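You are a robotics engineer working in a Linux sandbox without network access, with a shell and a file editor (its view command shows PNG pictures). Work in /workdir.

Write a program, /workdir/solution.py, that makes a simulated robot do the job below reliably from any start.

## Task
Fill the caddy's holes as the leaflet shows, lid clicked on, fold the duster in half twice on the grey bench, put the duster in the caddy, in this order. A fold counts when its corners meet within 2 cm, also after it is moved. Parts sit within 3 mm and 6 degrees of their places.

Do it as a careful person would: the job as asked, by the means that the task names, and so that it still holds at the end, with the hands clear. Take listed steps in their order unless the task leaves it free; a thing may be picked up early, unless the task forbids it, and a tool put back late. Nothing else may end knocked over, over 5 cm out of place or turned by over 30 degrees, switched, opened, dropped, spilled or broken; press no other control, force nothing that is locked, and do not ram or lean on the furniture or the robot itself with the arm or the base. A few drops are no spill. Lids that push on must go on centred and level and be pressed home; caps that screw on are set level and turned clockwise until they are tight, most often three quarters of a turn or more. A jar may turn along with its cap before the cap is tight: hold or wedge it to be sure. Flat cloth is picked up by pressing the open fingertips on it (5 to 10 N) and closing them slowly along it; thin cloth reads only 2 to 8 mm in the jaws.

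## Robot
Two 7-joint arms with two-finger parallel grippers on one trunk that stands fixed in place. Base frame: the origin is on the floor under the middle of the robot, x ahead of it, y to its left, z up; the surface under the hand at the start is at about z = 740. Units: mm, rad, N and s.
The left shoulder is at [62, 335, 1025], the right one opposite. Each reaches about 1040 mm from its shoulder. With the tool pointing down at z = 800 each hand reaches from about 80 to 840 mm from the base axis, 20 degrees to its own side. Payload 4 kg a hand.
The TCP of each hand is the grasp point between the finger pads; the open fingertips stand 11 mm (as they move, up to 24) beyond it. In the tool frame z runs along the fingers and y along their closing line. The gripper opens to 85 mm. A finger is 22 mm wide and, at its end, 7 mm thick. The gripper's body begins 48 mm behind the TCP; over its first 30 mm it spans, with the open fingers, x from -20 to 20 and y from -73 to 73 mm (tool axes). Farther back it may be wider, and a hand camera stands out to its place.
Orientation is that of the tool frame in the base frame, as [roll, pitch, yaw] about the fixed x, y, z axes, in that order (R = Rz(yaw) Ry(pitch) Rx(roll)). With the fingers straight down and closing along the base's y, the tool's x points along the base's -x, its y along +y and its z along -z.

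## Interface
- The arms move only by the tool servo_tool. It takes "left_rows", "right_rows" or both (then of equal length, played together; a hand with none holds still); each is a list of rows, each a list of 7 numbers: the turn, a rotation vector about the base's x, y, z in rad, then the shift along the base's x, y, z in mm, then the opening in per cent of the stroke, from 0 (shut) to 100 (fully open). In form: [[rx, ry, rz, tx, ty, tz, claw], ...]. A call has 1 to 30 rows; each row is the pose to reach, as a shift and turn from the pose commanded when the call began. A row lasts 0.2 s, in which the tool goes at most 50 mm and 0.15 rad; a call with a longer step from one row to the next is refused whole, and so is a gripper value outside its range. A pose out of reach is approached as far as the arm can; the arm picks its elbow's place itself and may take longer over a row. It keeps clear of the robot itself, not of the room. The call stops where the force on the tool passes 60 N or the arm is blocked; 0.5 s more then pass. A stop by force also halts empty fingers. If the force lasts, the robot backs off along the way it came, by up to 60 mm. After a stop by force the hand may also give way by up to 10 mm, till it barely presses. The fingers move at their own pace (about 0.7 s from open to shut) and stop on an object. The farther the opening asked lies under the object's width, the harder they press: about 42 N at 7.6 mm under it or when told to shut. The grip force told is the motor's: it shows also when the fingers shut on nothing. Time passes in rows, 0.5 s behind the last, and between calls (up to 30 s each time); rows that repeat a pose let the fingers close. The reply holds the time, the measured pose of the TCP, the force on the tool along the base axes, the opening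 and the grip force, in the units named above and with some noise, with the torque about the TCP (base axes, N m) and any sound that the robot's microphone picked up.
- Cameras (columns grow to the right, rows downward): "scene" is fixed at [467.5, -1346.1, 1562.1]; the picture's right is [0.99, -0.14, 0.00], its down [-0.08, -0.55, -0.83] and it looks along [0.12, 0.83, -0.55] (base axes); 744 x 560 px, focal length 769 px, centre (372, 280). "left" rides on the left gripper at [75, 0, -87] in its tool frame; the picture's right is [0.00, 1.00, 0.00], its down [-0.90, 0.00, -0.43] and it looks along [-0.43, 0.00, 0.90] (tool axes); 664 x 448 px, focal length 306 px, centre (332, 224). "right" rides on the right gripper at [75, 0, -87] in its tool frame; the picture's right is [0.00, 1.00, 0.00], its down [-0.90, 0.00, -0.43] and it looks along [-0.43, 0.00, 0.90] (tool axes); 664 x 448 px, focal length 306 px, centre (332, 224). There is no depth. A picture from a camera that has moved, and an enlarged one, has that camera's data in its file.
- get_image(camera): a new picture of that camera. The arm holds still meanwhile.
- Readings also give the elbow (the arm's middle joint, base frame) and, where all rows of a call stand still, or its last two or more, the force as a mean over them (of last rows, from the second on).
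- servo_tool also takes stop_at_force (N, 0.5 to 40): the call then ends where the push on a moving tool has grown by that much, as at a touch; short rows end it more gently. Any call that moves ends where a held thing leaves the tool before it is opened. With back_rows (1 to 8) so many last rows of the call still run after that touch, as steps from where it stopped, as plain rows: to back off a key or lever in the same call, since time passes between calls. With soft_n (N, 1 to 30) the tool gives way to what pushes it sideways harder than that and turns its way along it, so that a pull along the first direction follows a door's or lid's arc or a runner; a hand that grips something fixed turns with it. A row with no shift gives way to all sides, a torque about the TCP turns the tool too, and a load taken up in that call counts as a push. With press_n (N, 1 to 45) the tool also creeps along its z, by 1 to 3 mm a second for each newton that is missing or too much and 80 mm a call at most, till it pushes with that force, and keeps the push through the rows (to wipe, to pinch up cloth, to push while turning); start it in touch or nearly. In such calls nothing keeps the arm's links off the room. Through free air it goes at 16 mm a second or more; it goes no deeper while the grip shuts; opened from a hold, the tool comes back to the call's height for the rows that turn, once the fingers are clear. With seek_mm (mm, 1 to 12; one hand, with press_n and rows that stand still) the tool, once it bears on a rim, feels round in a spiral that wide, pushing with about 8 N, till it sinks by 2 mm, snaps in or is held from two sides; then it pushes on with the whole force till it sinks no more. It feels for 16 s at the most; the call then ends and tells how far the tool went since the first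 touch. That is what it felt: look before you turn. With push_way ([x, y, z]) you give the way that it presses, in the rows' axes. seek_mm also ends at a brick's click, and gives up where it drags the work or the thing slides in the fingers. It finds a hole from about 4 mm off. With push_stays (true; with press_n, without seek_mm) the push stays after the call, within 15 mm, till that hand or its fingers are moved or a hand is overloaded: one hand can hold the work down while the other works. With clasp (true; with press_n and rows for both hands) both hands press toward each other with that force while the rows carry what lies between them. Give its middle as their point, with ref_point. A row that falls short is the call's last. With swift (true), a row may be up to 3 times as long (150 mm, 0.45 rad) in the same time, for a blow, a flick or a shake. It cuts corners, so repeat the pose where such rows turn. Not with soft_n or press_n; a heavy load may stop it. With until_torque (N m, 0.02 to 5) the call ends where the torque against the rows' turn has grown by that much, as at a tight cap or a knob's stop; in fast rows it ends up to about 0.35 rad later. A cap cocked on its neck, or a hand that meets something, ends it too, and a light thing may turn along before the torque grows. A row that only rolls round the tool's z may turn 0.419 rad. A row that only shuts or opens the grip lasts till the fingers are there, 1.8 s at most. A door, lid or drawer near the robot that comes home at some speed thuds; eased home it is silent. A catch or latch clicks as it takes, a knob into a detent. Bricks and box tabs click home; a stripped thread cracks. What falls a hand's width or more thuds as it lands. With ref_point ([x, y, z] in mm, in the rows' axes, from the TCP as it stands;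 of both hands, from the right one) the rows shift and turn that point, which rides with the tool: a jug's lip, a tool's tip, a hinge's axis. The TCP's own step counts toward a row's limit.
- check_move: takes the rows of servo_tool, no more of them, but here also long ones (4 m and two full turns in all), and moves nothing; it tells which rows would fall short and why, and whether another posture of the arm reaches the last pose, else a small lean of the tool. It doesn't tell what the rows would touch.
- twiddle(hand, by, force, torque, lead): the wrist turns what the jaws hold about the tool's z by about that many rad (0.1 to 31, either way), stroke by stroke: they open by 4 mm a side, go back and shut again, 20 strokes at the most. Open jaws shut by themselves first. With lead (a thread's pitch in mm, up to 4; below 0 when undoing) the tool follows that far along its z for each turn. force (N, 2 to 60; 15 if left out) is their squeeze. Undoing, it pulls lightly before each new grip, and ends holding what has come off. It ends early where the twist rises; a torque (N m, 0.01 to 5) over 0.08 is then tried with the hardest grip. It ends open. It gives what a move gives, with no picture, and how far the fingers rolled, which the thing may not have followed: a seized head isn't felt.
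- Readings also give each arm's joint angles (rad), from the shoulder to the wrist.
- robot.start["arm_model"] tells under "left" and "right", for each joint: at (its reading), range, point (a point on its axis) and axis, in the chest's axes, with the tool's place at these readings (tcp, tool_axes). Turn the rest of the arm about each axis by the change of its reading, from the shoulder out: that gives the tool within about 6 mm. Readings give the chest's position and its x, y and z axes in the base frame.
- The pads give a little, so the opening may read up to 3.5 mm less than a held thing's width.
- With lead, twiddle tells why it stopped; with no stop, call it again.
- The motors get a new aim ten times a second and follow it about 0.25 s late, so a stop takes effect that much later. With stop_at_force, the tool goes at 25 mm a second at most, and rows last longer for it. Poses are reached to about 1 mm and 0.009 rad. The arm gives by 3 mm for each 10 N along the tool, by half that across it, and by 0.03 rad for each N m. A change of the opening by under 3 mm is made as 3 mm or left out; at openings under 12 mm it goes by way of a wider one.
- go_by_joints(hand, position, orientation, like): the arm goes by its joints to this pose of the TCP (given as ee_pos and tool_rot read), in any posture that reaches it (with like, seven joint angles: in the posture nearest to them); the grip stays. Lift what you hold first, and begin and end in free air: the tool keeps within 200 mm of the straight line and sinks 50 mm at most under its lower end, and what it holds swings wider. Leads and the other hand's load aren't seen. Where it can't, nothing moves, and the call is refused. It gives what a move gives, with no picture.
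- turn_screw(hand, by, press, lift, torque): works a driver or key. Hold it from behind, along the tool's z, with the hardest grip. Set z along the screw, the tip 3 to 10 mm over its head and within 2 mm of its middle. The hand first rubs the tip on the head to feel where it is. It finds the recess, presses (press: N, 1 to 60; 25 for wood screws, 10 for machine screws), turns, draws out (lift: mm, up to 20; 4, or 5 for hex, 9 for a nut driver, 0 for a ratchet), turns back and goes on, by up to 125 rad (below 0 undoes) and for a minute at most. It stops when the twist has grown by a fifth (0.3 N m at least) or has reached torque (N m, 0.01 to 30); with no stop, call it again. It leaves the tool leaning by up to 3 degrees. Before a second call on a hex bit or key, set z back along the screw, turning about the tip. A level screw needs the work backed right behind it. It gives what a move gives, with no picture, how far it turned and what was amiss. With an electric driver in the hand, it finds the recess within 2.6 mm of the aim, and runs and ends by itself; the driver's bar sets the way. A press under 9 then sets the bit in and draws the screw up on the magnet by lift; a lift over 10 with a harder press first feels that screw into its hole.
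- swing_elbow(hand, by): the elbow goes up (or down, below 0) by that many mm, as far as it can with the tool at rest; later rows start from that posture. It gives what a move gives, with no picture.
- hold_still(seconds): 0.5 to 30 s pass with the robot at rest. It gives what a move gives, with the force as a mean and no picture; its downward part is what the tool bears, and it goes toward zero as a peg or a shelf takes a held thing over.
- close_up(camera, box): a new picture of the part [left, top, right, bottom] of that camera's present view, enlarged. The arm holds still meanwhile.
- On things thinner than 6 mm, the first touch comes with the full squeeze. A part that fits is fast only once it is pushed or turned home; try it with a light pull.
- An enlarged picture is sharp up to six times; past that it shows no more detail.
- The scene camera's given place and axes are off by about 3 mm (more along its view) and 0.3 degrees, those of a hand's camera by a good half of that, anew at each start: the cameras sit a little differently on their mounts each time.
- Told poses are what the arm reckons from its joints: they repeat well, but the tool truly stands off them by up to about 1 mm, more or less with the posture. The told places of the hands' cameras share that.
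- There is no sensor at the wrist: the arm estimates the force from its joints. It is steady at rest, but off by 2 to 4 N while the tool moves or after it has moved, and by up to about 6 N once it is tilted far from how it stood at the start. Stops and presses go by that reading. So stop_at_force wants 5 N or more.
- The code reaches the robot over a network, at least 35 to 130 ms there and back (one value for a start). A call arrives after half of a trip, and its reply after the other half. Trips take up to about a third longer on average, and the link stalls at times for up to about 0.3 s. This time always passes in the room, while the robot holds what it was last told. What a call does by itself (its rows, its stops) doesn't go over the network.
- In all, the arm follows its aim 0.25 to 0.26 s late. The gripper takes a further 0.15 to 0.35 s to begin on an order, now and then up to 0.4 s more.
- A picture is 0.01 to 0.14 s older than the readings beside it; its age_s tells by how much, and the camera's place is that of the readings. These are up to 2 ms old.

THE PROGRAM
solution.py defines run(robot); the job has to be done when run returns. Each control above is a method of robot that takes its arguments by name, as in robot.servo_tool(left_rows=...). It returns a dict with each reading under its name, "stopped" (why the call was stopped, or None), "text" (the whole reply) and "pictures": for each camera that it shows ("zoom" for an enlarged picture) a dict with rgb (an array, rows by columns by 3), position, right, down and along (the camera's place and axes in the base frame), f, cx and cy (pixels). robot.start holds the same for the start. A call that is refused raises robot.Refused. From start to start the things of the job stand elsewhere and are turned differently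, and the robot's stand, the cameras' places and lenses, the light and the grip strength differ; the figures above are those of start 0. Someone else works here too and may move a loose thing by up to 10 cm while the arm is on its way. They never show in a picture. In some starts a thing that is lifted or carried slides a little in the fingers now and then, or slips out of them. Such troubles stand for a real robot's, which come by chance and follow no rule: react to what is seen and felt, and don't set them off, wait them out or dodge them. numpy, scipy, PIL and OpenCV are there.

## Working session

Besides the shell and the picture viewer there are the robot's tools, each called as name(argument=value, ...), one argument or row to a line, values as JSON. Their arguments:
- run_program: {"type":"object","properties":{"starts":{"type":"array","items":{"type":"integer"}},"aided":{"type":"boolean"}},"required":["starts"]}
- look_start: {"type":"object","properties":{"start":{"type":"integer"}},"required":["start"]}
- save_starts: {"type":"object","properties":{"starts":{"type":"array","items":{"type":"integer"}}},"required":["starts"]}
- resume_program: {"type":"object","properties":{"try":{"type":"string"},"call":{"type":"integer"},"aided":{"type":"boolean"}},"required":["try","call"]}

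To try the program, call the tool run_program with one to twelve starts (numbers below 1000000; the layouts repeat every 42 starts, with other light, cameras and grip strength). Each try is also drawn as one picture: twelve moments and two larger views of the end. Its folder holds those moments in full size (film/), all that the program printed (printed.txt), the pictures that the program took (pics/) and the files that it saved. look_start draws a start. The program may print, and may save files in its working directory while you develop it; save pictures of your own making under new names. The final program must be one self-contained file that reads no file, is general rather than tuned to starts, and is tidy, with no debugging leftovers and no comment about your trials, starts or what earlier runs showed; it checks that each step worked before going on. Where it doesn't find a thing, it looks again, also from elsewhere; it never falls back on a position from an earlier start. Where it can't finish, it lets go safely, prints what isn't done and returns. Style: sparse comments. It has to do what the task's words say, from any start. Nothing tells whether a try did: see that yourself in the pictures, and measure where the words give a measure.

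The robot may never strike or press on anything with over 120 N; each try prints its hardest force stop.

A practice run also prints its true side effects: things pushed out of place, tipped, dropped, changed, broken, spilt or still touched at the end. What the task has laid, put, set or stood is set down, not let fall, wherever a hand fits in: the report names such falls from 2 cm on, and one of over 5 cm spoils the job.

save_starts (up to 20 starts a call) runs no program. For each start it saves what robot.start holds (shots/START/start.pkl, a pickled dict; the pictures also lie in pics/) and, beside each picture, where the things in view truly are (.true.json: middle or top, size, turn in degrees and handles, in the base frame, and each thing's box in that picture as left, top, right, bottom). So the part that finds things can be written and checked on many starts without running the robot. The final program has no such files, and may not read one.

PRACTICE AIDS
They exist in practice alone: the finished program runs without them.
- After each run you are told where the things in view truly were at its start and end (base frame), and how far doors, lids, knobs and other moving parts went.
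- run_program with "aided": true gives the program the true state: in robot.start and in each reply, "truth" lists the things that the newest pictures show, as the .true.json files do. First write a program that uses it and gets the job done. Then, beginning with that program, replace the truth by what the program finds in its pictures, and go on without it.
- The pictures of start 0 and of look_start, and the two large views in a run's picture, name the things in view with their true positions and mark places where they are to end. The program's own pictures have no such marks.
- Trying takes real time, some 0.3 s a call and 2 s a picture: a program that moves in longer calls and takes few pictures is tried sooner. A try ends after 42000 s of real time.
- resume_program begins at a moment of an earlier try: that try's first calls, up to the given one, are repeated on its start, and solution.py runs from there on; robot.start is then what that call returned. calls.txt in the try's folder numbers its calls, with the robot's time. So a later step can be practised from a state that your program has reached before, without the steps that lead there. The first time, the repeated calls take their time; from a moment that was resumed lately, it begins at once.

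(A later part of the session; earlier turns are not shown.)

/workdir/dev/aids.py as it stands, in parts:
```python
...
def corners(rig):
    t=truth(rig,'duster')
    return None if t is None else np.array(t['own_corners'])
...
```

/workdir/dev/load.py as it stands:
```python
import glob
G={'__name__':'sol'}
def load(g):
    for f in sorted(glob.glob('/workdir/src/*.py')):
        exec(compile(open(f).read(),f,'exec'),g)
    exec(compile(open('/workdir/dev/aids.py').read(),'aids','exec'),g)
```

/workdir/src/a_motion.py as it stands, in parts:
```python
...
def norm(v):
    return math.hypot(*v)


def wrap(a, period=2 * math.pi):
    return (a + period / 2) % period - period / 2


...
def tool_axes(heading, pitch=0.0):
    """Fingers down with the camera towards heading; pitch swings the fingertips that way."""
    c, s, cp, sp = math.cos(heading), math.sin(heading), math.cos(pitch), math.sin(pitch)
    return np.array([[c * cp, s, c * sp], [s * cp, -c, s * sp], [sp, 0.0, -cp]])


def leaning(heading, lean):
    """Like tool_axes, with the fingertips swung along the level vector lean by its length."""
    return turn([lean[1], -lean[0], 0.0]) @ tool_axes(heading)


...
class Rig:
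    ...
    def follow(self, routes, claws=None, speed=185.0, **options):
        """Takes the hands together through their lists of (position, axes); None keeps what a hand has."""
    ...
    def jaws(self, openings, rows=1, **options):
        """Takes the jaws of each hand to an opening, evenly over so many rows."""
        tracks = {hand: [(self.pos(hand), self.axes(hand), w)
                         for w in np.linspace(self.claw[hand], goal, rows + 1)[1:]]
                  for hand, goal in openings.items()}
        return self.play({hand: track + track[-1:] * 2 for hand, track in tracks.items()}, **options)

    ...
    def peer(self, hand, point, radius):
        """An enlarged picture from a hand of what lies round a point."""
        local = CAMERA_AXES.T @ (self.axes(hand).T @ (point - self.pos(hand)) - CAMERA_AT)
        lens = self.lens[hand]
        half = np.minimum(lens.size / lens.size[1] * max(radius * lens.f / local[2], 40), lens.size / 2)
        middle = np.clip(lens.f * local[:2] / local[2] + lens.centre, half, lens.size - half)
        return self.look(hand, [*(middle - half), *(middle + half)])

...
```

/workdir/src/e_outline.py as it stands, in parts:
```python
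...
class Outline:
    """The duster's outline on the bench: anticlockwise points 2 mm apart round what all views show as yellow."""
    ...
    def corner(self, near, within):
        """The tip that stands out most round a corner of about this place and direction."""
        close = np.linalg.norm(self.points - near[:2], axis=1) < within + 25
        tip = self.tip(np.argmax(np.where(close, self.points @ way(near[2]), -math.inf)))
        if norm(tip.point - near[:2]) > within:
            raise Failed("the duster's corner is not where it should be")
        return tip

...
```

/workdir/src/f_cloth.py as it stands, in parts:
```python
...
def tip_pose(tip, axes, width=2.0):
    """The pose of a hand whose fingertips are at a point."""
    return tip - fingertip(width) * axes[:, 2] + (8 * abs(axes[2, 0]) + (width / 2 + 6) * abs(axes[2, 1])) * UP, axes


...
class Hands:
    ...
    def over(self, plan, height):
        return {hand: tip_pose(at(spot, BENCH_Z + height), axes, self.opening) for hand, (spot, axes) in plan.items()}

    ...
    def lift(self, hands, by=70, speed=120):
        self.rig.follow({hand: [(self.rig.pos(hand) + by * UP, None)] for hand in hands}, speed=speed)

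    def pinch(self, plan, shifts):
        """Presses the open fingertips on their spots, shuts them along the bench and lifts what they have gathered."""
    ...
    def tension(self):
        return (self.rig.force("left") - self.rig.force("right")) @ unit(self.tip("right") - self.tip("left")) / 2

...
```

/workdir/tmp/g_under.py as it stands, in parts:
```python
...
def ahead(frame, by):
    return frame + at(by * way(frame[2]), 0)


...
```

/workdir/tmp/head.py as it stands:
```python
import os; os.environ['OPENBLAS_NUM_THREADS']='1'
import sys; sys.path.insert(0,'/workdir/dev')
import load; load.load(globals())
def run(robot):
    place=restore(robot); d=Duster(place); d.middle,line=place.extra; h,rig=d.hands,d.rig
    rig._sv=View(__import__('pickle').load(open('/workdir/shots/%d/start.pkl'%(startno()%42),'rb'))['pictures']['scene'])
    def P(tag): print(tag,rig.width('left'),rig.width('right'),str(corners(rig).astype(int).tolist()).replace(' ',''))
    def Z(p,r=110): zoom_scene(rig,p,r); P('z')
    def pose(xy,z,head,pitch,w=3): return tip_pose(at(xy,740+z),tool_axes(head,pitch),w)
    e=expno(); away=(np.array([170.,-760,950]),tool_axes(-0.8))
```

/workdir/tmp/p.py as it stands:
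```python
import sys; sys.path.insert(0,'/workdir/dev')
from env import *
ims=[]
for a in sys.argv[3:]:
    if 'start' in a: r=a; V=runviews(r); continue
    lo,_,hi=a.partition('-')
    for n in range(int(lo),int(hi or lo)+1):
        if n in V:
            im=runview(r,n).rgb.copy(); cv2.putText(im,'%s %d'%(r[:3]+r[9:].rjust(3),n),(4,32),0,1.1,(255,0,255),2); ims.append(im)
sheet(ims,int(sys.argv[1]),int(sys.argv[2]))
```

resume_program(
  try="044_start21",
  call=207,
  aided=true,
)

```text
start 21: the program ran to its end; ended at 422 s after 19 calls; force stops 0; side effects: pk cloth is still touched; picture: runs/046_start21/film.png
truly, at the start (base frame, mm): wooden caddy middle [560.0, -427.0, 757.0], turned -147.0 degrees; blue polish can middle [440.0, 119.0, 761.0], turned -165.0 degrees; white lime stick middle [455.0, -145.0, 768.0], turned 70.0 degrees; red rouge bar middle [416.0, -15.0, 771.0], turned 55.0 degrees; dabbing brush middle [384.0, -122.0, 781.0], turned -94.0 degrees; can lid middle [436.0, 245.0, 745.0], turned -158.0 degrees; duster middle [651.0, 141.0, 760.0], its own corners [[682.0, 242.0, 741.0], [663.0, 145.0, 741.0], [612.0, 3.0, 741.0], [648.0, 116.0, 756.0]], 19% lying open; grey bench top [675.0, -180.0, 740.0], turned -90.0 degrees; caddy top [583.0, -462.0, 746.0], turned -147.0 degrees
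truly, at the end (base frame, mm): wooden caddy middle [560.0, -427.0, 757.0], turned -147.0 degrees; blue polish can middle [561.0, -292.0, 767.0], turned 139.0 degrees; white lime stick middle [505.0, -328.0, 774.0], turned 73.0 degrees; red rouge bar middle [463.0, -357.0, 777.0], turned 33.0 degrees; dabbing brush middle [423.0, -382.0, 788.0], turned -91.0 degrees; can lid middle [561.0, -292.0, 786.0], turned -169.0 degrees; duster middle [506.0, 11.0, 746.0], its own corners [[449.0, -79.0, 741.0], [451.0, -58.0, 741.0], [432.0, -46.0, 741.0], [429.0, -67.0, 743.0]], 25% lying open; grey bench top [675.0, -180.0, 740.0], turned -90.0 degrees; caddy top [583.0, -463.0, 746.0], turned -147.0 degrees; leaflet middle [883.0, -241.0, 873.0], turned -98.0 degrees
shut 2.3 6.0 [[404,-60,742],[639,-53,741],[654,-46,744],[399,-59,741]]
z 2.3 2.9 [[377,-63,795],[379,-47,797],[393,-29,785],[370,-54,778]]
z 2.3 3.1 [[449,-79,741],[451,-58,741],[432,-46,741],[429,-67,743]]
```

resume_program(
  try="044_start21",
  call=207,
  aided=true,
)

```text
start 21: the program ran to its end; ended at 416 s after 19 calls; force stops 0; side effects: pk cloth is still touched; picture: runs/047_start21/film.png
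truly, at the start (base frame, mm): wooden caddy middle [560.0, -427.0, 757.0], turned -147.0 degrees; blue polish can middle [440.0, 119.0, 761.0], turned -165.0 degrees; white lime stick middle [455.0, -145.0, 768.0], turned 70.0 degrees; red rouge bar middle [416.0, -15.0, 771.0], turned 55.0 degrees; dabbing brush middle [384.0, -122.0, 781.0], turned -94.0 degrees; can lid middle [436.0, 245.0, 745.0], turned -158.0 degrees; duster middle [651.0, 141.0, 760.0], its own corners [[682.0, 242.0, 741.0], [663.0, 145.0, 741.0], [612.0, 3.0, 741.0], [648.0, 116.0, 756.0]], 19% lying open; grey bench top [675.0, -180.0, 740.0], turned -90.0 degrees; caddy top [583.0, -462.0, 746.0], turned -147.0 degrees
truly, at the end (base frame, mm): wooden caddy middle [560.0, -427.0, 757.0], turned -147.0 degrees; blue polish can middle [561.0, -292.0, 767.0], turned 139.0 degrees; white lime stick middle [505.0, -328.0, 774.0], turned 73.0 degrees; red rouge bar middle [463.0, -357.0, 777.0], turned 33.0 degrees; dabbing brush middle [423.0, -382.0, 788.0], turned -91.0 degrees; can lid middle [561.0, -292.0, 786.0], turned -169.0 degrees; duster middle [497.0, 27.0, 748.0], its own corners [[409.0, -11.0, 741.0], [460.0, -59.0, 753.0], [442.0, -10.0, 741.0], [379.0, 24.0, 741.0]], 25% lying open; grey bench top [675.0, -180.0, 740.0], turned -90.0 degrees; caddy top [583.0, -463.0, 746.0], turned -147.0 degrees; leaflet middle [883.0, -241.0, 873.0], turned -98.0 degrees
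shut 3.1 13.3 [[384,-36,742],[623,-57,741],[645,-51,745],[382,-36,741]]
z 3.1 13.3 [[352,-4,775],[364,-52,812],[384,-16,773],[381,16,741]]
z 3.1 13.3 [[409,-11,741],[460,-59,753],[442,-10,741],[379,24,741]]
```

```bash
cd /workdir && rm tmp/a.png; python3 tmp/p.py 6 300 045_start21 208-260 046_start21 208-260 047_start21 208-260
```

```text
(no output)
```

View /workdir/tmp/a.png

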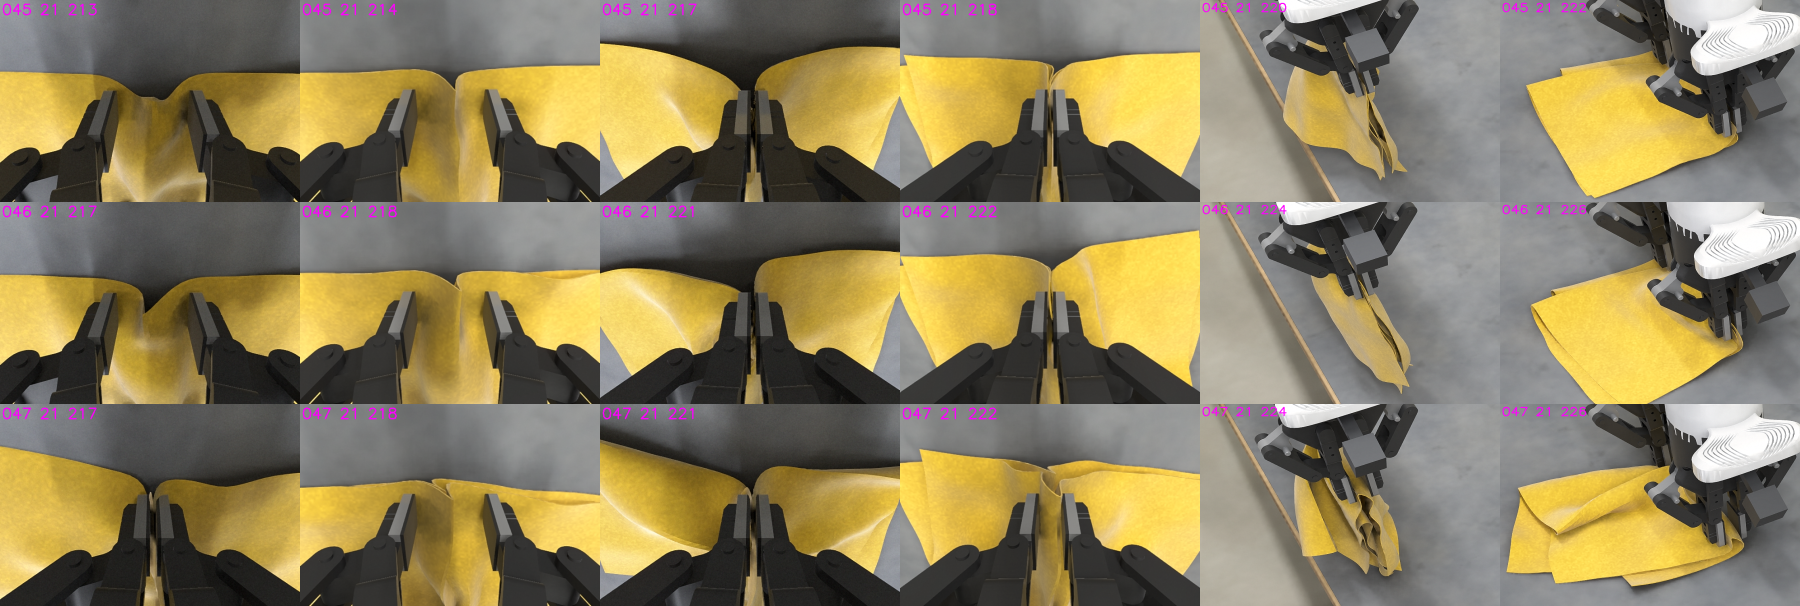

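```bash
cd /workdir; echo 0 > tmp/exp && cat tmp/head.py - > solution.py <<'EOF'
    k=corners(rig); K2,K1=k[[1,2],:2].mean(0),k[[0,3],:2].mean(0); u,v=way(0),way(math.pi/2)
    h.opening=60; bite=14
    C={'right':at(K1,-3*math.pi/4),'left':at(K1+150*v,3*math.pi/4)}; H={hd:wrap(c[2]+math.pi) for hd,c in C.items()}
    plan={hd:(ahead(c,-bite),tool_axes(H[hd],0.3)) for hd,c in C.items()}
    rig.follow({hd:[p] for hd,p in h.over(plan,70).items()},dict.fromkeys(HANDS,h.opening))
    for hd,c in C.items():
        tip=Outline([rig.peer(hd,at(ahead(c,-10),CLOTH_Z),70)],c[:2],least=300).corner(c,40); print(hd,tip.point-c[:2])
        plan[hd]=at(tip.point-bite*way(c[2]),c[2]),plan[hd][1]
    h.pinch(plan,{hd:-3*way(c[2]) for hd,c in C.items()})
    Z(at(K1+40*v,780),80)
    spin=[math.pi/2,math.pi/4,0][e]
    def go(*st): rig.follow({hd:[tip_pose(at(K1+s*u+(13 if hd=='right' else 139)*v,740+z),leaning(H[hd]+SIDE[hd]*spin*t,np.array([0.2*(1-t),-0.17*SIDE[hd]]))) for s,z,t in st] for hd in HANDS},speed=90)
    L=norm(K1-K2)
    go((45,80,0.3),(100,120,0.7),(156,130,1)); print('T',h.tension()); Z(at(K1+156*u+70*v,820),120)
    go((215,112,1),(L-45,70,1),(L-22,30,1),(L-18,14,1)); print('T',h.tension()); Z(at(K2+70*v,770),80)
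    rig.jaws(dict.fromkeys(HANDS,40),4); h.lift(HANDS,130); Z(at(K2+70*v,760),80)
EOF
```

```text
(no output)
```

resume_program(
  try="044_start21",
  call=207,
  aided=true,
)

```text
start 21: the program crashed; ended at 404 s after 9 calls; force stops 0; side effects: pk cloth is still touched; picture: runs/048_start21/film.png
truly, at the start (base frame, mm): wooden caddy middle [560.0, -427.0, 757.0], turned -147.0 degrees; blue polish can middle [440.0, 119.0, 761.0], turned -165.0 degrees; white lime stick middle [455.0, -145.0, 768.0], turned 70.0 degrees; red rouge bar middle [416.0, -15.0, 771.0], turned 55.0 degrees; dabbing brush middle [384.0, -122.0, 781.0], turned -94.0 degrees; can lid middle [436.0, 245.0, 745.0], turned -158.0 degrees; duster middle [651.0, 141.0, 760.0], its own corners [[682.0, 242.0, 741.0], [663.0, 145.0, 741.0], [612.0, 3.0, 741.0], [648.0, 116.0, 756.0]], 19% lying open; grey bench top [675.0, -180.0, 740.0], turned -90.0 degrees; caddy top [583.0, -462.0, 746.0], turned -147.0 degrees
truly, at the end (base frame, mm): wooden caddy middle [560.0, -427.0, 757.0], turned -147.0 degrees; blue polish can middle [561.0, -292.0, 767.0], turned 139.0 degrees; white lime stick middle [505.0, -328.0, 774.0], turned 73.0 degrees; red rouge bar middle [463.0, -357.0, 777.0], turned 33.0 degrees; dabbing brush middle [423.0, -382.0, 788.0], turned -91.0 degrees; can lid middle [561.0, -292.0, 786.0], turned -169.0 degrees; duster middle [514.0, 16.0, 746.0], its own corners [[362.0, -56.0, 782.0], [664.0, -58.0, 741.0], [675.0, -50.0, 742.0], [366.0, -59.0, 744.0]], 49% lying open; grey bench top [675.0, -180.0, 740.0], turned -90.0 degrees; caddy top [583.0, -463.0, 746.0], turned -147.0 degrees
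right [-1.3  1.4]
left [1.5 4. ]
Traceback (most recent call last):
  File "solution.py", line 19, in run
    h.pinch(plan,{hd:-3*way(c[2]) for hd,c in C.items()})
    ~~~~~~~^^^^^^^^^^^^^^^^^^^^^^^^^^^^^^^^^^^^^^^^^^^^^^
  File "/workdir/src/f_cloth.py", line 152, in pinch
    self.check_hold(plan)
    ~~~~~~~~~~~~~~~^^^^^^
  File "/workdir/src/f_cloth.py", line 159, in check_hold
    raise Failed("the duster is not in the jaws")
<run_path>.Failed: the duster is not in the jaws
```

```bash
cd /workdir && rm tmp/a.png; python3 tmp/p.py 3 500 048_start21 208-260
```

```text
(no output)
```

View /workdir/tmp/a.png

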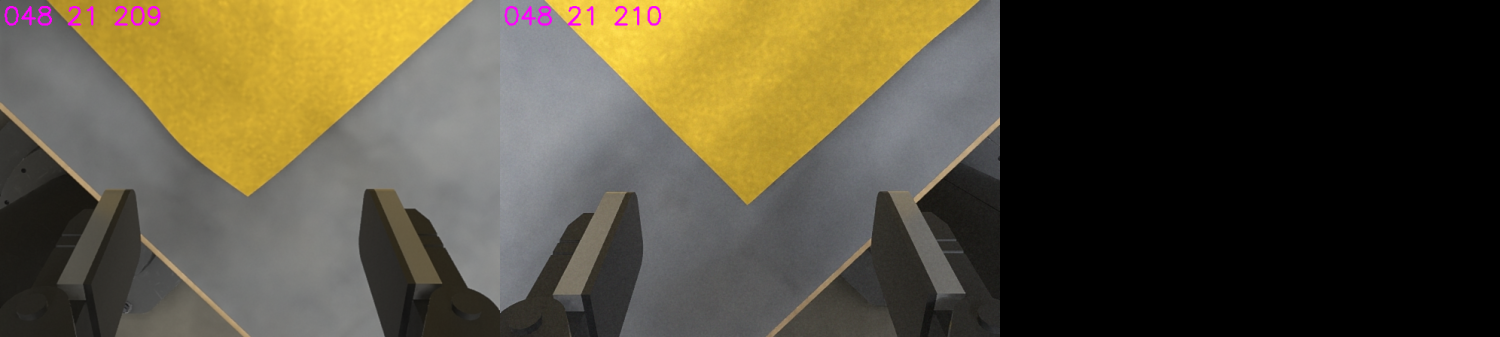

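```bash
cd /workdir; sed -n '/^18[3-9] \|^19[0-2] /p' runs/020_start21/trace.txt | sed 's/J\[[^]]*\]//g; s/F\[[^]]*\]//g' | cut -c1-270; python3 -c "
import pickle
d=pickle.load(open('shots/0/start.pkl','rb'))['arm_model']['left']
print([j['range'] for j in d['joints']] if 'joints' in d else d)"
```

```text
183 t337.3 (603s) servo_tool {'left_rows': 14, 'right_rows': 14, 'press_n': 10, 'push_way': [0, 0, -1]} l [535.1 140.8 765.4] hd88 lean[ 0. -0.] w2.1   r [ 524.  -120.4  765.1] hd87 lean[0. 0.] w2.1    C[[656, -152, 741], [623, 144, 741], [403, 174, 741], [391, -141, 74
184 t338.4 (606s) servo_tool {'left_rows': 2, 'right_rows': 2} l [533.  142.1 779.3] hd88 lean[-0.  0.] w2.1   r [ 521.9 -121.7  779.6] hd87 lean[-0.  0.] w2.1    C[[653, -151, 741], [623, 144, 741], [401, 173, 741], [387, -139, 741]] 
185 t343.0 (622s) servo_tool {'left_rows': 20, 'right_rows': 20} l [652.7  47.  926. ] hd-0 lean[-1. -9.] w2.1   r [385.2  41.4 926.5] hd0 lean[6. 6.] w2.1    C[[364, 33, 767], [666, 42, 778], [677, 38, 766], [368, 35, 766]] 
186 t346.5 (634s) servo_tool {'left_rows': 14, 'right_rows': 14} l [655.4 217.9 771.8] hd-0 lean[-6. -6.] w2.1   r [385.  212.3 770.6] hd0 lean[6. 6.] w2.1    C[[363, 79, 742], [675, 79, 741], [680, 85, 741], [366, 80, 741]] 
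187 t346.5 (635s) close_up {'camera': 'scene', 'box': [78, 81, 300, 248]}  
188 t348.3 (640s) servo_tool {'left_rows': 3, 'right_rows': 3} l [655.2 218.  770.6] hd-0 lean[-6. -6.] w14.0   r [385.  212.4 769.4] hd0 lean[6. 6.] w14.0    C[[363, 79, 742], [675, 79, 741], [680, 84, 741], [366, 80, 741]] 
189 t351.1 (644s) servo_tool {'left_rows': 11, 'right_rows': 11} l [655.2 273.  840.3] hd0 lean[-6. -6.] w29.9   r [385.1 267.3 839.7] hd0 lean[6. 6.] w29.9    C[[364, 80, 742], [675, 79, 741], [680, 84, 741], [366, 80, 741]] 
190 t353.8 (646s) servo_tool {'left_rows': 10, 'right_rows': 10} l [ 471.1  307.5 1087.5] hd3 lean[ 10. -20.] w84.8   r [ 443.2   20.9 1076.4] hd17 lean[15. 24.] w84.8    C[[364, 80, 742], [675, 79, 741], [680, 84, 741], [366, 80, 741]] 
191 t353.8 (646s) get_image {'camera': 'left'}  
192 t353.8 (647s) get_image {'camera': 'right'}  
{'at': [0.35291, 0.42394, -0.39078, 1.20724, 0.15813, 1.53746, 2.42479], 'range': [[-3.05433, 3.05433], [-2.19911, 2.19911], [-3.05433, 3.05433], [0.03491, 2.53073], [-3.05433, 3.05433], [-2.04204, 2.04204], [-3.05433, 3.05433]], 'point': [[60.0, 330.0, -128.4], [61.9, 335.0, 0.0], [145.3, 311.1, 191.7], [222.4, 276.4, 384.5], [375.3, 134.7, 378.9], [455.0, 65.0, 375.6], [455.2, 64.8, 208.2]], 'axis': [[0.0, 0.0, -1.0], [0.3457, 0.9384, 0.0], [0.3861, -0.1422, 0.9114], [0.6454, 0.7476, -0.1567], [0.7533, -0.6569, -0.0314], [0.6572, 0.7537, 0.0007], [0.0019, -0.0007, -1.0]], 'slides': [False, False, False, False, False, False, False], 'tcp': [455.4, 64.7, 66.1], 'tool_axes': [[-1.0, 0.0004, -0.0019], [0.0004, 1.0, -0.0007], [0.0019, -0.0007, -1.0]]}
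```

```bash
cd /workdir; ls; wc -l src/*.py; cat tmp/head.py; cat src/a_motion.py
```

```text
dev
pics
runs
shots
solution.py
src
start0
tmp
   290 src/a_motion.py
   374 src/b_vision.py
   369 src/c_world.py
   370 src/d_parts.py
    72 src/e_outline.py
   200 src/f_cloth.py
   291 src/g_duster.py
  1966 total
import os; os.environ['OPENBLAS_NUM_THREADS']='1'
import sys; sys.path.insert(0,'/workdir/dev')
import load; load.load(globals())
def run(robot):
    place=restore(robot); d=Duster(place); d.middle,line=place.extra; h,rig=d.hands,d.rig
    rig._sv=View(__import__('pickle').load(open('/workdir/shots/%d/start.pkl'%(startno()%42),'rb'))['pictures']['scene'])
    def P(tag): print(tag,rig.width('left'),rig.width('right'),str(corners(rig).astype(int).tolist()).replace(' ',''))
    def Z(p,r=110): zoom_scene(rig,p,r); P('z')
    def pose(xy,z,head,pitch,w=3): return tip_pose(at(xy,740+z),tool_axes(head,pitch),w)
    e=expno(); away=(np.array([170.,-760,950]),tool_axes(-0.8))
import collections
import contextlib
import copy
import itertools
import math

import cv2
import numpy as np
from scipy import ndimage, optimize
from scipy.spatial.transform import Rotation

HANDS = ("left", "right")
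OTHER = {"left": "right", "right": "left"}
SIDE = {"left": 1.0, "right": -1.0}
SHOULDER = {"left": np.array([60.0, 330.0, 1025.0]), "right": np.array([60.0, -330.0, 1025.0])}
UPPER_ARM, FOREARM, WRIST_TO_TCP = 421.0, 314.5, 309.5
WRIST_REACH = 712.0
STROKE = 85.0
CAMERA_AT = np.array([75.0, 0.0, -87.3])
CAMERA_AXES = np.array([[0.0, 1.0, 0.0], [-0.9022, 0.0, -0.4313], [-0.4313, 0.0, 0.9022]]).T
BENCH_Z = 740.0
UP = np.array([0.0, 0.0, 1.0])


class Failed(Exception):
    """A step that did not work."""


def unit(v):
    v = np.asarray(v, float)
    return v / max(norm(v), 1e-9)


def norm(v):
    return math.hypot(*v)


def wrap(a, period=2 * math.pi):
    return (a + period / 2) % period - period / 2


def at(xy, z):
    return np.array([xy[0], xy[1], z], float)


def way(angle):
    return np.array([math.cos(angle), math.sin(angle)])


def bearing(v):
    return math.atan2(v[1], v[0])


def across(v):
    return np.array([-v[1], v[0]])


def turn(vector):
    return Rotation.from_rotvec(vector).as_matrix()


def tool_axes(heading, pitch=0.0):
    """Fingers down with the camera towards heading; pitch swings the fingertips that way."""
    c, s, cp, sp = math.cos(heading), math.sin(heading), math.cos(pitch), math.sin(pitch)
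    return np.array([[c * cp, s, c * sp], [s * cp, -c, s * sp], [sp, 0.0, -cp]])


def leaning(heading, lean):
    """Like tool_axes, with the fingertips swung along the level vector lean by its length."""
    return turn([lean[1], -lean[0], 0.0]) @ tool_axes(heading)


def split_axes(axes):
    """The heading and the lean of a tool orientation."""
    z = axes[:, 2]
    lean = unit(z[:2]) * math.atan2(norm(z[:2]), -z[2])
    return math.atan2(axes[1, 0] + axes[0, 1], axes[0, 0] - axes[1, 1]), lean


def wrist_of(hand, pos, axes):
    return np.asarray(pos) - WRIST_TO_TCP * axes[:, 2] - SHOULDER[hand]


def wrist_roll(hand, pos, axes):
    """How far the camera is turned from pointing away from the shoulder."""
    return wrap(split_axes(axes)[0] - bearing(wrist_of(hand, pos, axes)))


def hinge(index, angle):
    """The turn of one joint: even joints roll about the link, odd ones bend it."""
    c, s = math.cos(angle), math.sin(angle)
    return np.array([[c, 0, s], [0, 1, 0], [-s, 0, c]] if index % 2 else [[c, -s, 0], [s, c, 0], [0, 0, 1]])


def senses(hand):
    return np.array([-SIDE[hand], 1, SIDE[hand], 1, SIDE[hand], 1, SIDE[hand]])


def chain(hand, joints):
    """The places and axes of an arm's joints, and the pose of its tool."""
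    frame, point, points, axes = np.eye(3), SHOULDER[hand], [], []
    for index, (sense, length) in enumerate(zip(senses(hand), (0, 0, UPPER_ARM, 0, FOREARM, 0, WRIST_TO_TCP))):
        points.append(point)
        axes.append(sense * frame[:, 2 - index % 2])
        frame = frame @ hinge(index, sense * joints[index])
        point = point + length * frame[:, 2]
    return np.array(points), np.array(axes), point, frame * [-1, -1, 1]


def rehearse(hand, joints, poses):
    """The postures that an arm takes on its way through these closely spaced poses."""
    postures = []
    for pos, axes in poses:
        for _ in range(2):
            points, hinges, tcp, tool = chain(hand, joints)
            jacobian = np.r_[np.cross(hinges, tcp - points).T / 1000, hinges.T]
            error = np.r_[(pos - tcp) / 1000, np.cross(tool.T, axes.T).sum(0) / 2]
            joints = joints + jacobian.T @ np.linalg.solve(jacobian @ jacobian.T + 1e-4 * np.eye(6), error)
        postures.append(joints)
    return postures


def plain_posture(hand, pos, axes):
    """The joint angles for a pose with the elbow straight up."""
    wrist = wrist_of(hand, pos, axes)
    span, rise = norm(wrist), math.atan2(wrist[2], norm(wrist[:2]))
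    lift, dip = (math.acos(max(-1, min(1, (a * a + span * span - b * b) / (2 * a * span))))
                 for a, b in ((UPPER_ARM, FOREARM), (FOREARM, UPPER_ARM)))
    rest = (hinge(0, bearing(wrist)) @ hinge(1, math.pi / 2 - rise + dip)).T @ axes * [-1, -1, 1]
    return senses(hand) * [bearing(wrist), math.pi / 2 - rise - lift, 0, lift + dip, bearing(rest[:, 2]),
                           math.acos(max(-1, min(1, rest[2, 2]))), math.atan2(rest[2, 1], -rest[2, 0])]


def joint_strain(joints):
    """Zero for an easy posture, one or more near the end of a joint's range or with a joint stretched straight."""
    swing, shoulder, twist, elbow, spin, bend, roll = joints
    return max(0.0, 1 + max((0.51 - elbow) / 0.53, (elbow - 2.42) / 0.17, (0.2 - bend) / 0.25, (bend - 1.96) / 0.2,
                            (abs(roll) - 2.6) / 0.7, (max(abs(spin), abs(twist), abs(swing) + 0.6) - 2.5) / 0.8))


def strain(hand, pos, axes):
    wrist, joints = wrist_of(hand, pos, axes), plain_posture(hand, pos, axes)
    return max(joint_strain(joints), 1 + (norm(wrist) - WRIST_REACH) / 70, 1 + (170 - norm(wrist[:2])) / 60,
               1 + (0.06 - joints[1]) / 0.15)


def fingertip(width):
    """How far the fingertips stand beyond the TCP at this opening."""
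    return math.sqrt(57.15 ** 2 - (width / 2 - 4.9) ** 2) - 32.4


def eased(count):
    t = np.arange(1, count + 1) / count
    return 0.5 * t + 0.25 * (1 - np.cos(math.pi * t))


class Rig:
    """The robot's arms and cameras, in absolute poses and millimetres of opening."""

    def __init__(self, robot):
        self.robot = robot
        self.state = dict(robot.start)
        self.claw = {hand: STROKE for hand in HANDS}
        self.mount = {hand: np.zeros(3) for hand in HANDS}
        self.cast = {}
        self.lens = {}
        self.sounds = ""

    def call(self, name, **arguments):
        reply = getattr(self.robot, name)(**arguments)
        self.state.update(reply)
        self.sounds += str(reply.get("heard", ""))
        return reply

    def pos(self, hand):
        return np.array(self.state[hand + "_ee_pos"], float)

    def axes(self, hand):
        return Rotation.from_euler("xyz", self.state[hand + "_tool_rot"]).as_matrix()

    def width(self, hand):
        return self.state[hand + "_width"]

    def force(self, hand):
        return np.array(self.state[hand + "_ft_force"], float)

    def joints(self, hand):
        return np.array(self.state[hand + "_joint angles"], float)

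    def roll(self, hand):
        _, _, twist, _, spin, bend, roll = self.joints(hand)
        rough = -SIDE[hand] * (roll + spin * max(math.cos(bend), 0))
        return rough + wrap(wrist_roll(hand, self.pos(hand), self.axes(hand)) - rough)

    def play(self, tracks, **options):
        """Runs lists of (position, axes, opening), one for each hand, at five a second."""
        count = len(next(iter(tracks.values())))
        origin = {hand: (self.pos(hand), self.axes(hand)) for hand in tracks}
        for first in range(0, count, 30):
            rows = {}
            for hand, track in tracks.items():
                pos, axes = origin[hand]
                part = track[first:first + 30]
                rows[hand + "_rows"] = [
                    [*map(float, Rotation.from_matrix(r @ axes.T).as_rotvec()), *map(float, p - pos),
                     float(np.clip(100 * w / STROKE, 0, 100))] for p, r, w in part]
                origin[hand] = part[-1][:2]
                self.claw[hand] = part[-1][2]
            reply = self.call("servo_tool", **rows, **options)
            if reply["stopped"]:
                break
        return reply

    def leg(self, hand, start, goal, roll):
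        """The straight way between two poses that keeps the wrist in range, and its length in rows."""
        heading, lean = split_axes(start[1])
        goal_heading, goal_lean = split_axes(goal[1])
        swing = wrap(bearing(wrist_of(hand, *goal)) - bearing(wrist_of(hand, *start)))
        rough = wrist_roll(hand, *goal) - roll + swing
        spin = wrap(goal_heading - heading)
        if abs(spin) > 0.15:
            spin = rough + wrap(spin - rough)

        def pose(t):
            return start[0] + t * (goal[0] - start[0]), leaning(heading + t * spin, lean + t * (goal_lean - lean))
        return pose, norm(goal[0] - start[0]), abs(spin) + norm(goal_lean - lean)

    def legs(self, hand, goals):
        start, roll = (self.pos(hand), self.axes(hand)), self.roll(hand)
        for pos, axes in goals:
            goal = start[0] if pos is None else np.asarray(pos, float), start[1] if axes is None else axes
            yield self.leg(hand, start, goal, roll)
            start, roll = goal, wrist_roll(hand, *goal) if axes is not None else roll

    def poses_along(self, hand, goals):
        return [pose(t) for pose, length, angle in self.legs(hand, goals)
                for t in np.linspace(0, 1, 2 + int(length / 20 + angle / 0.2))]

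    def follow(self, routes, claws=None, speed=185.0, **options):
        """Takes the hands together through their lists of (position, axes); None keeps what a hand has."""
        tracks = {hand: [] for hand in routes}
        claws = {**self.claw, **{hand: w for hand, w in (claws or {}).items() if w is not None}}
        for legs in zip(*(self.legs(hand, goals) for hand, goals in routes.items())):
            count = max(math.ceil(max(length / (0.2 * speed), angle / 0.112, 1)) for _, length, angle in legs)
            for hand, (pose, _, _) in zip(routes, legs):
                tracks[hand] += [(*pose(t), claws[hand]) for t in eased(count)]
        return self.play(tracks, **options)

    def move(self, hand, pos=None, axes=None, claw=None, **options):
        return self.follow({hand: [(pos, axes)]}, {hand: claw}, **options)

    def shift(self, hand, by, **options):
        return self.move(hand, self.pos(hand) + by, **options)

    def jaws(self, openings, rows=1, **options):
        """Takes the jaws of each hand to an opening, evenly over so many rows."""
        tracks = {hand: [(self.pos(hand), self.axes(hand), w)
                         for w in np.linspace(self.claw[hand], goal, rows + 1)[1:]]
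                  for hand, goal in openings.items()}
        return self.play({hand: track + track[-1:] * 2 for hand, track in tracks.items()}, **options)

    def look(self, camera, box=None):
        if box is None:
            picture = self.call("get_image", camera=camera)["pictures"][camera]
        else:
            picture = self.call("close_up", camera=camera, box=[int(b) for b in box])["pictures"]["zoom"]
        return self.view_of(camera, picture)

    def peer(self, hand, point, radius):
        """An enlarged picture from a hand of what lies round a point."""
        local = CAMERA_AXES.T @ (self.axes(hand).T @ (point - self.pos(hand)) - CAMERA_AT)
        lens = self.lens[hand]
        half = np.minimum(lens.size / lens.size[1] * max(radius * lens.f / local[2], 40), lens.size / 2)
        middle = np.clip(lens.f * local[:2] / local[2] + lens.centre, half, lens.size - half)
        return self.look(hand, [*(middle - half), *(middle + half)])

    def unwind(self, hand, pos, axes):
        """Goes to a pose by the joints, into the plain posture with the elbow up."""
        self.call("go_by_joints", hand=hand, position=[float(p) for p in pos], like=plain_posture(hand, pos, axes).tolist(),
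                  orientation=[float(a) for a in Rotation.from_matrix(axes).as_euler("xyz")])

    def is_at(self, hand, pos, axes, within=6.0):
        return norm(self.pos(hand) - pos) < within and Rotation.from_matrix(self.axes(hand) @ axes.T).magnitude() < 0.05

    def view_of(self, camera, picture):
        view = View(picture, self.cast.get(camera))
        if camera in HANDS:
            view.ride(self.pos(camera), self.axes(camera), self.width(camera), self.mount[camera])
            self.lens.setdefault(camera, view)
        return view
```

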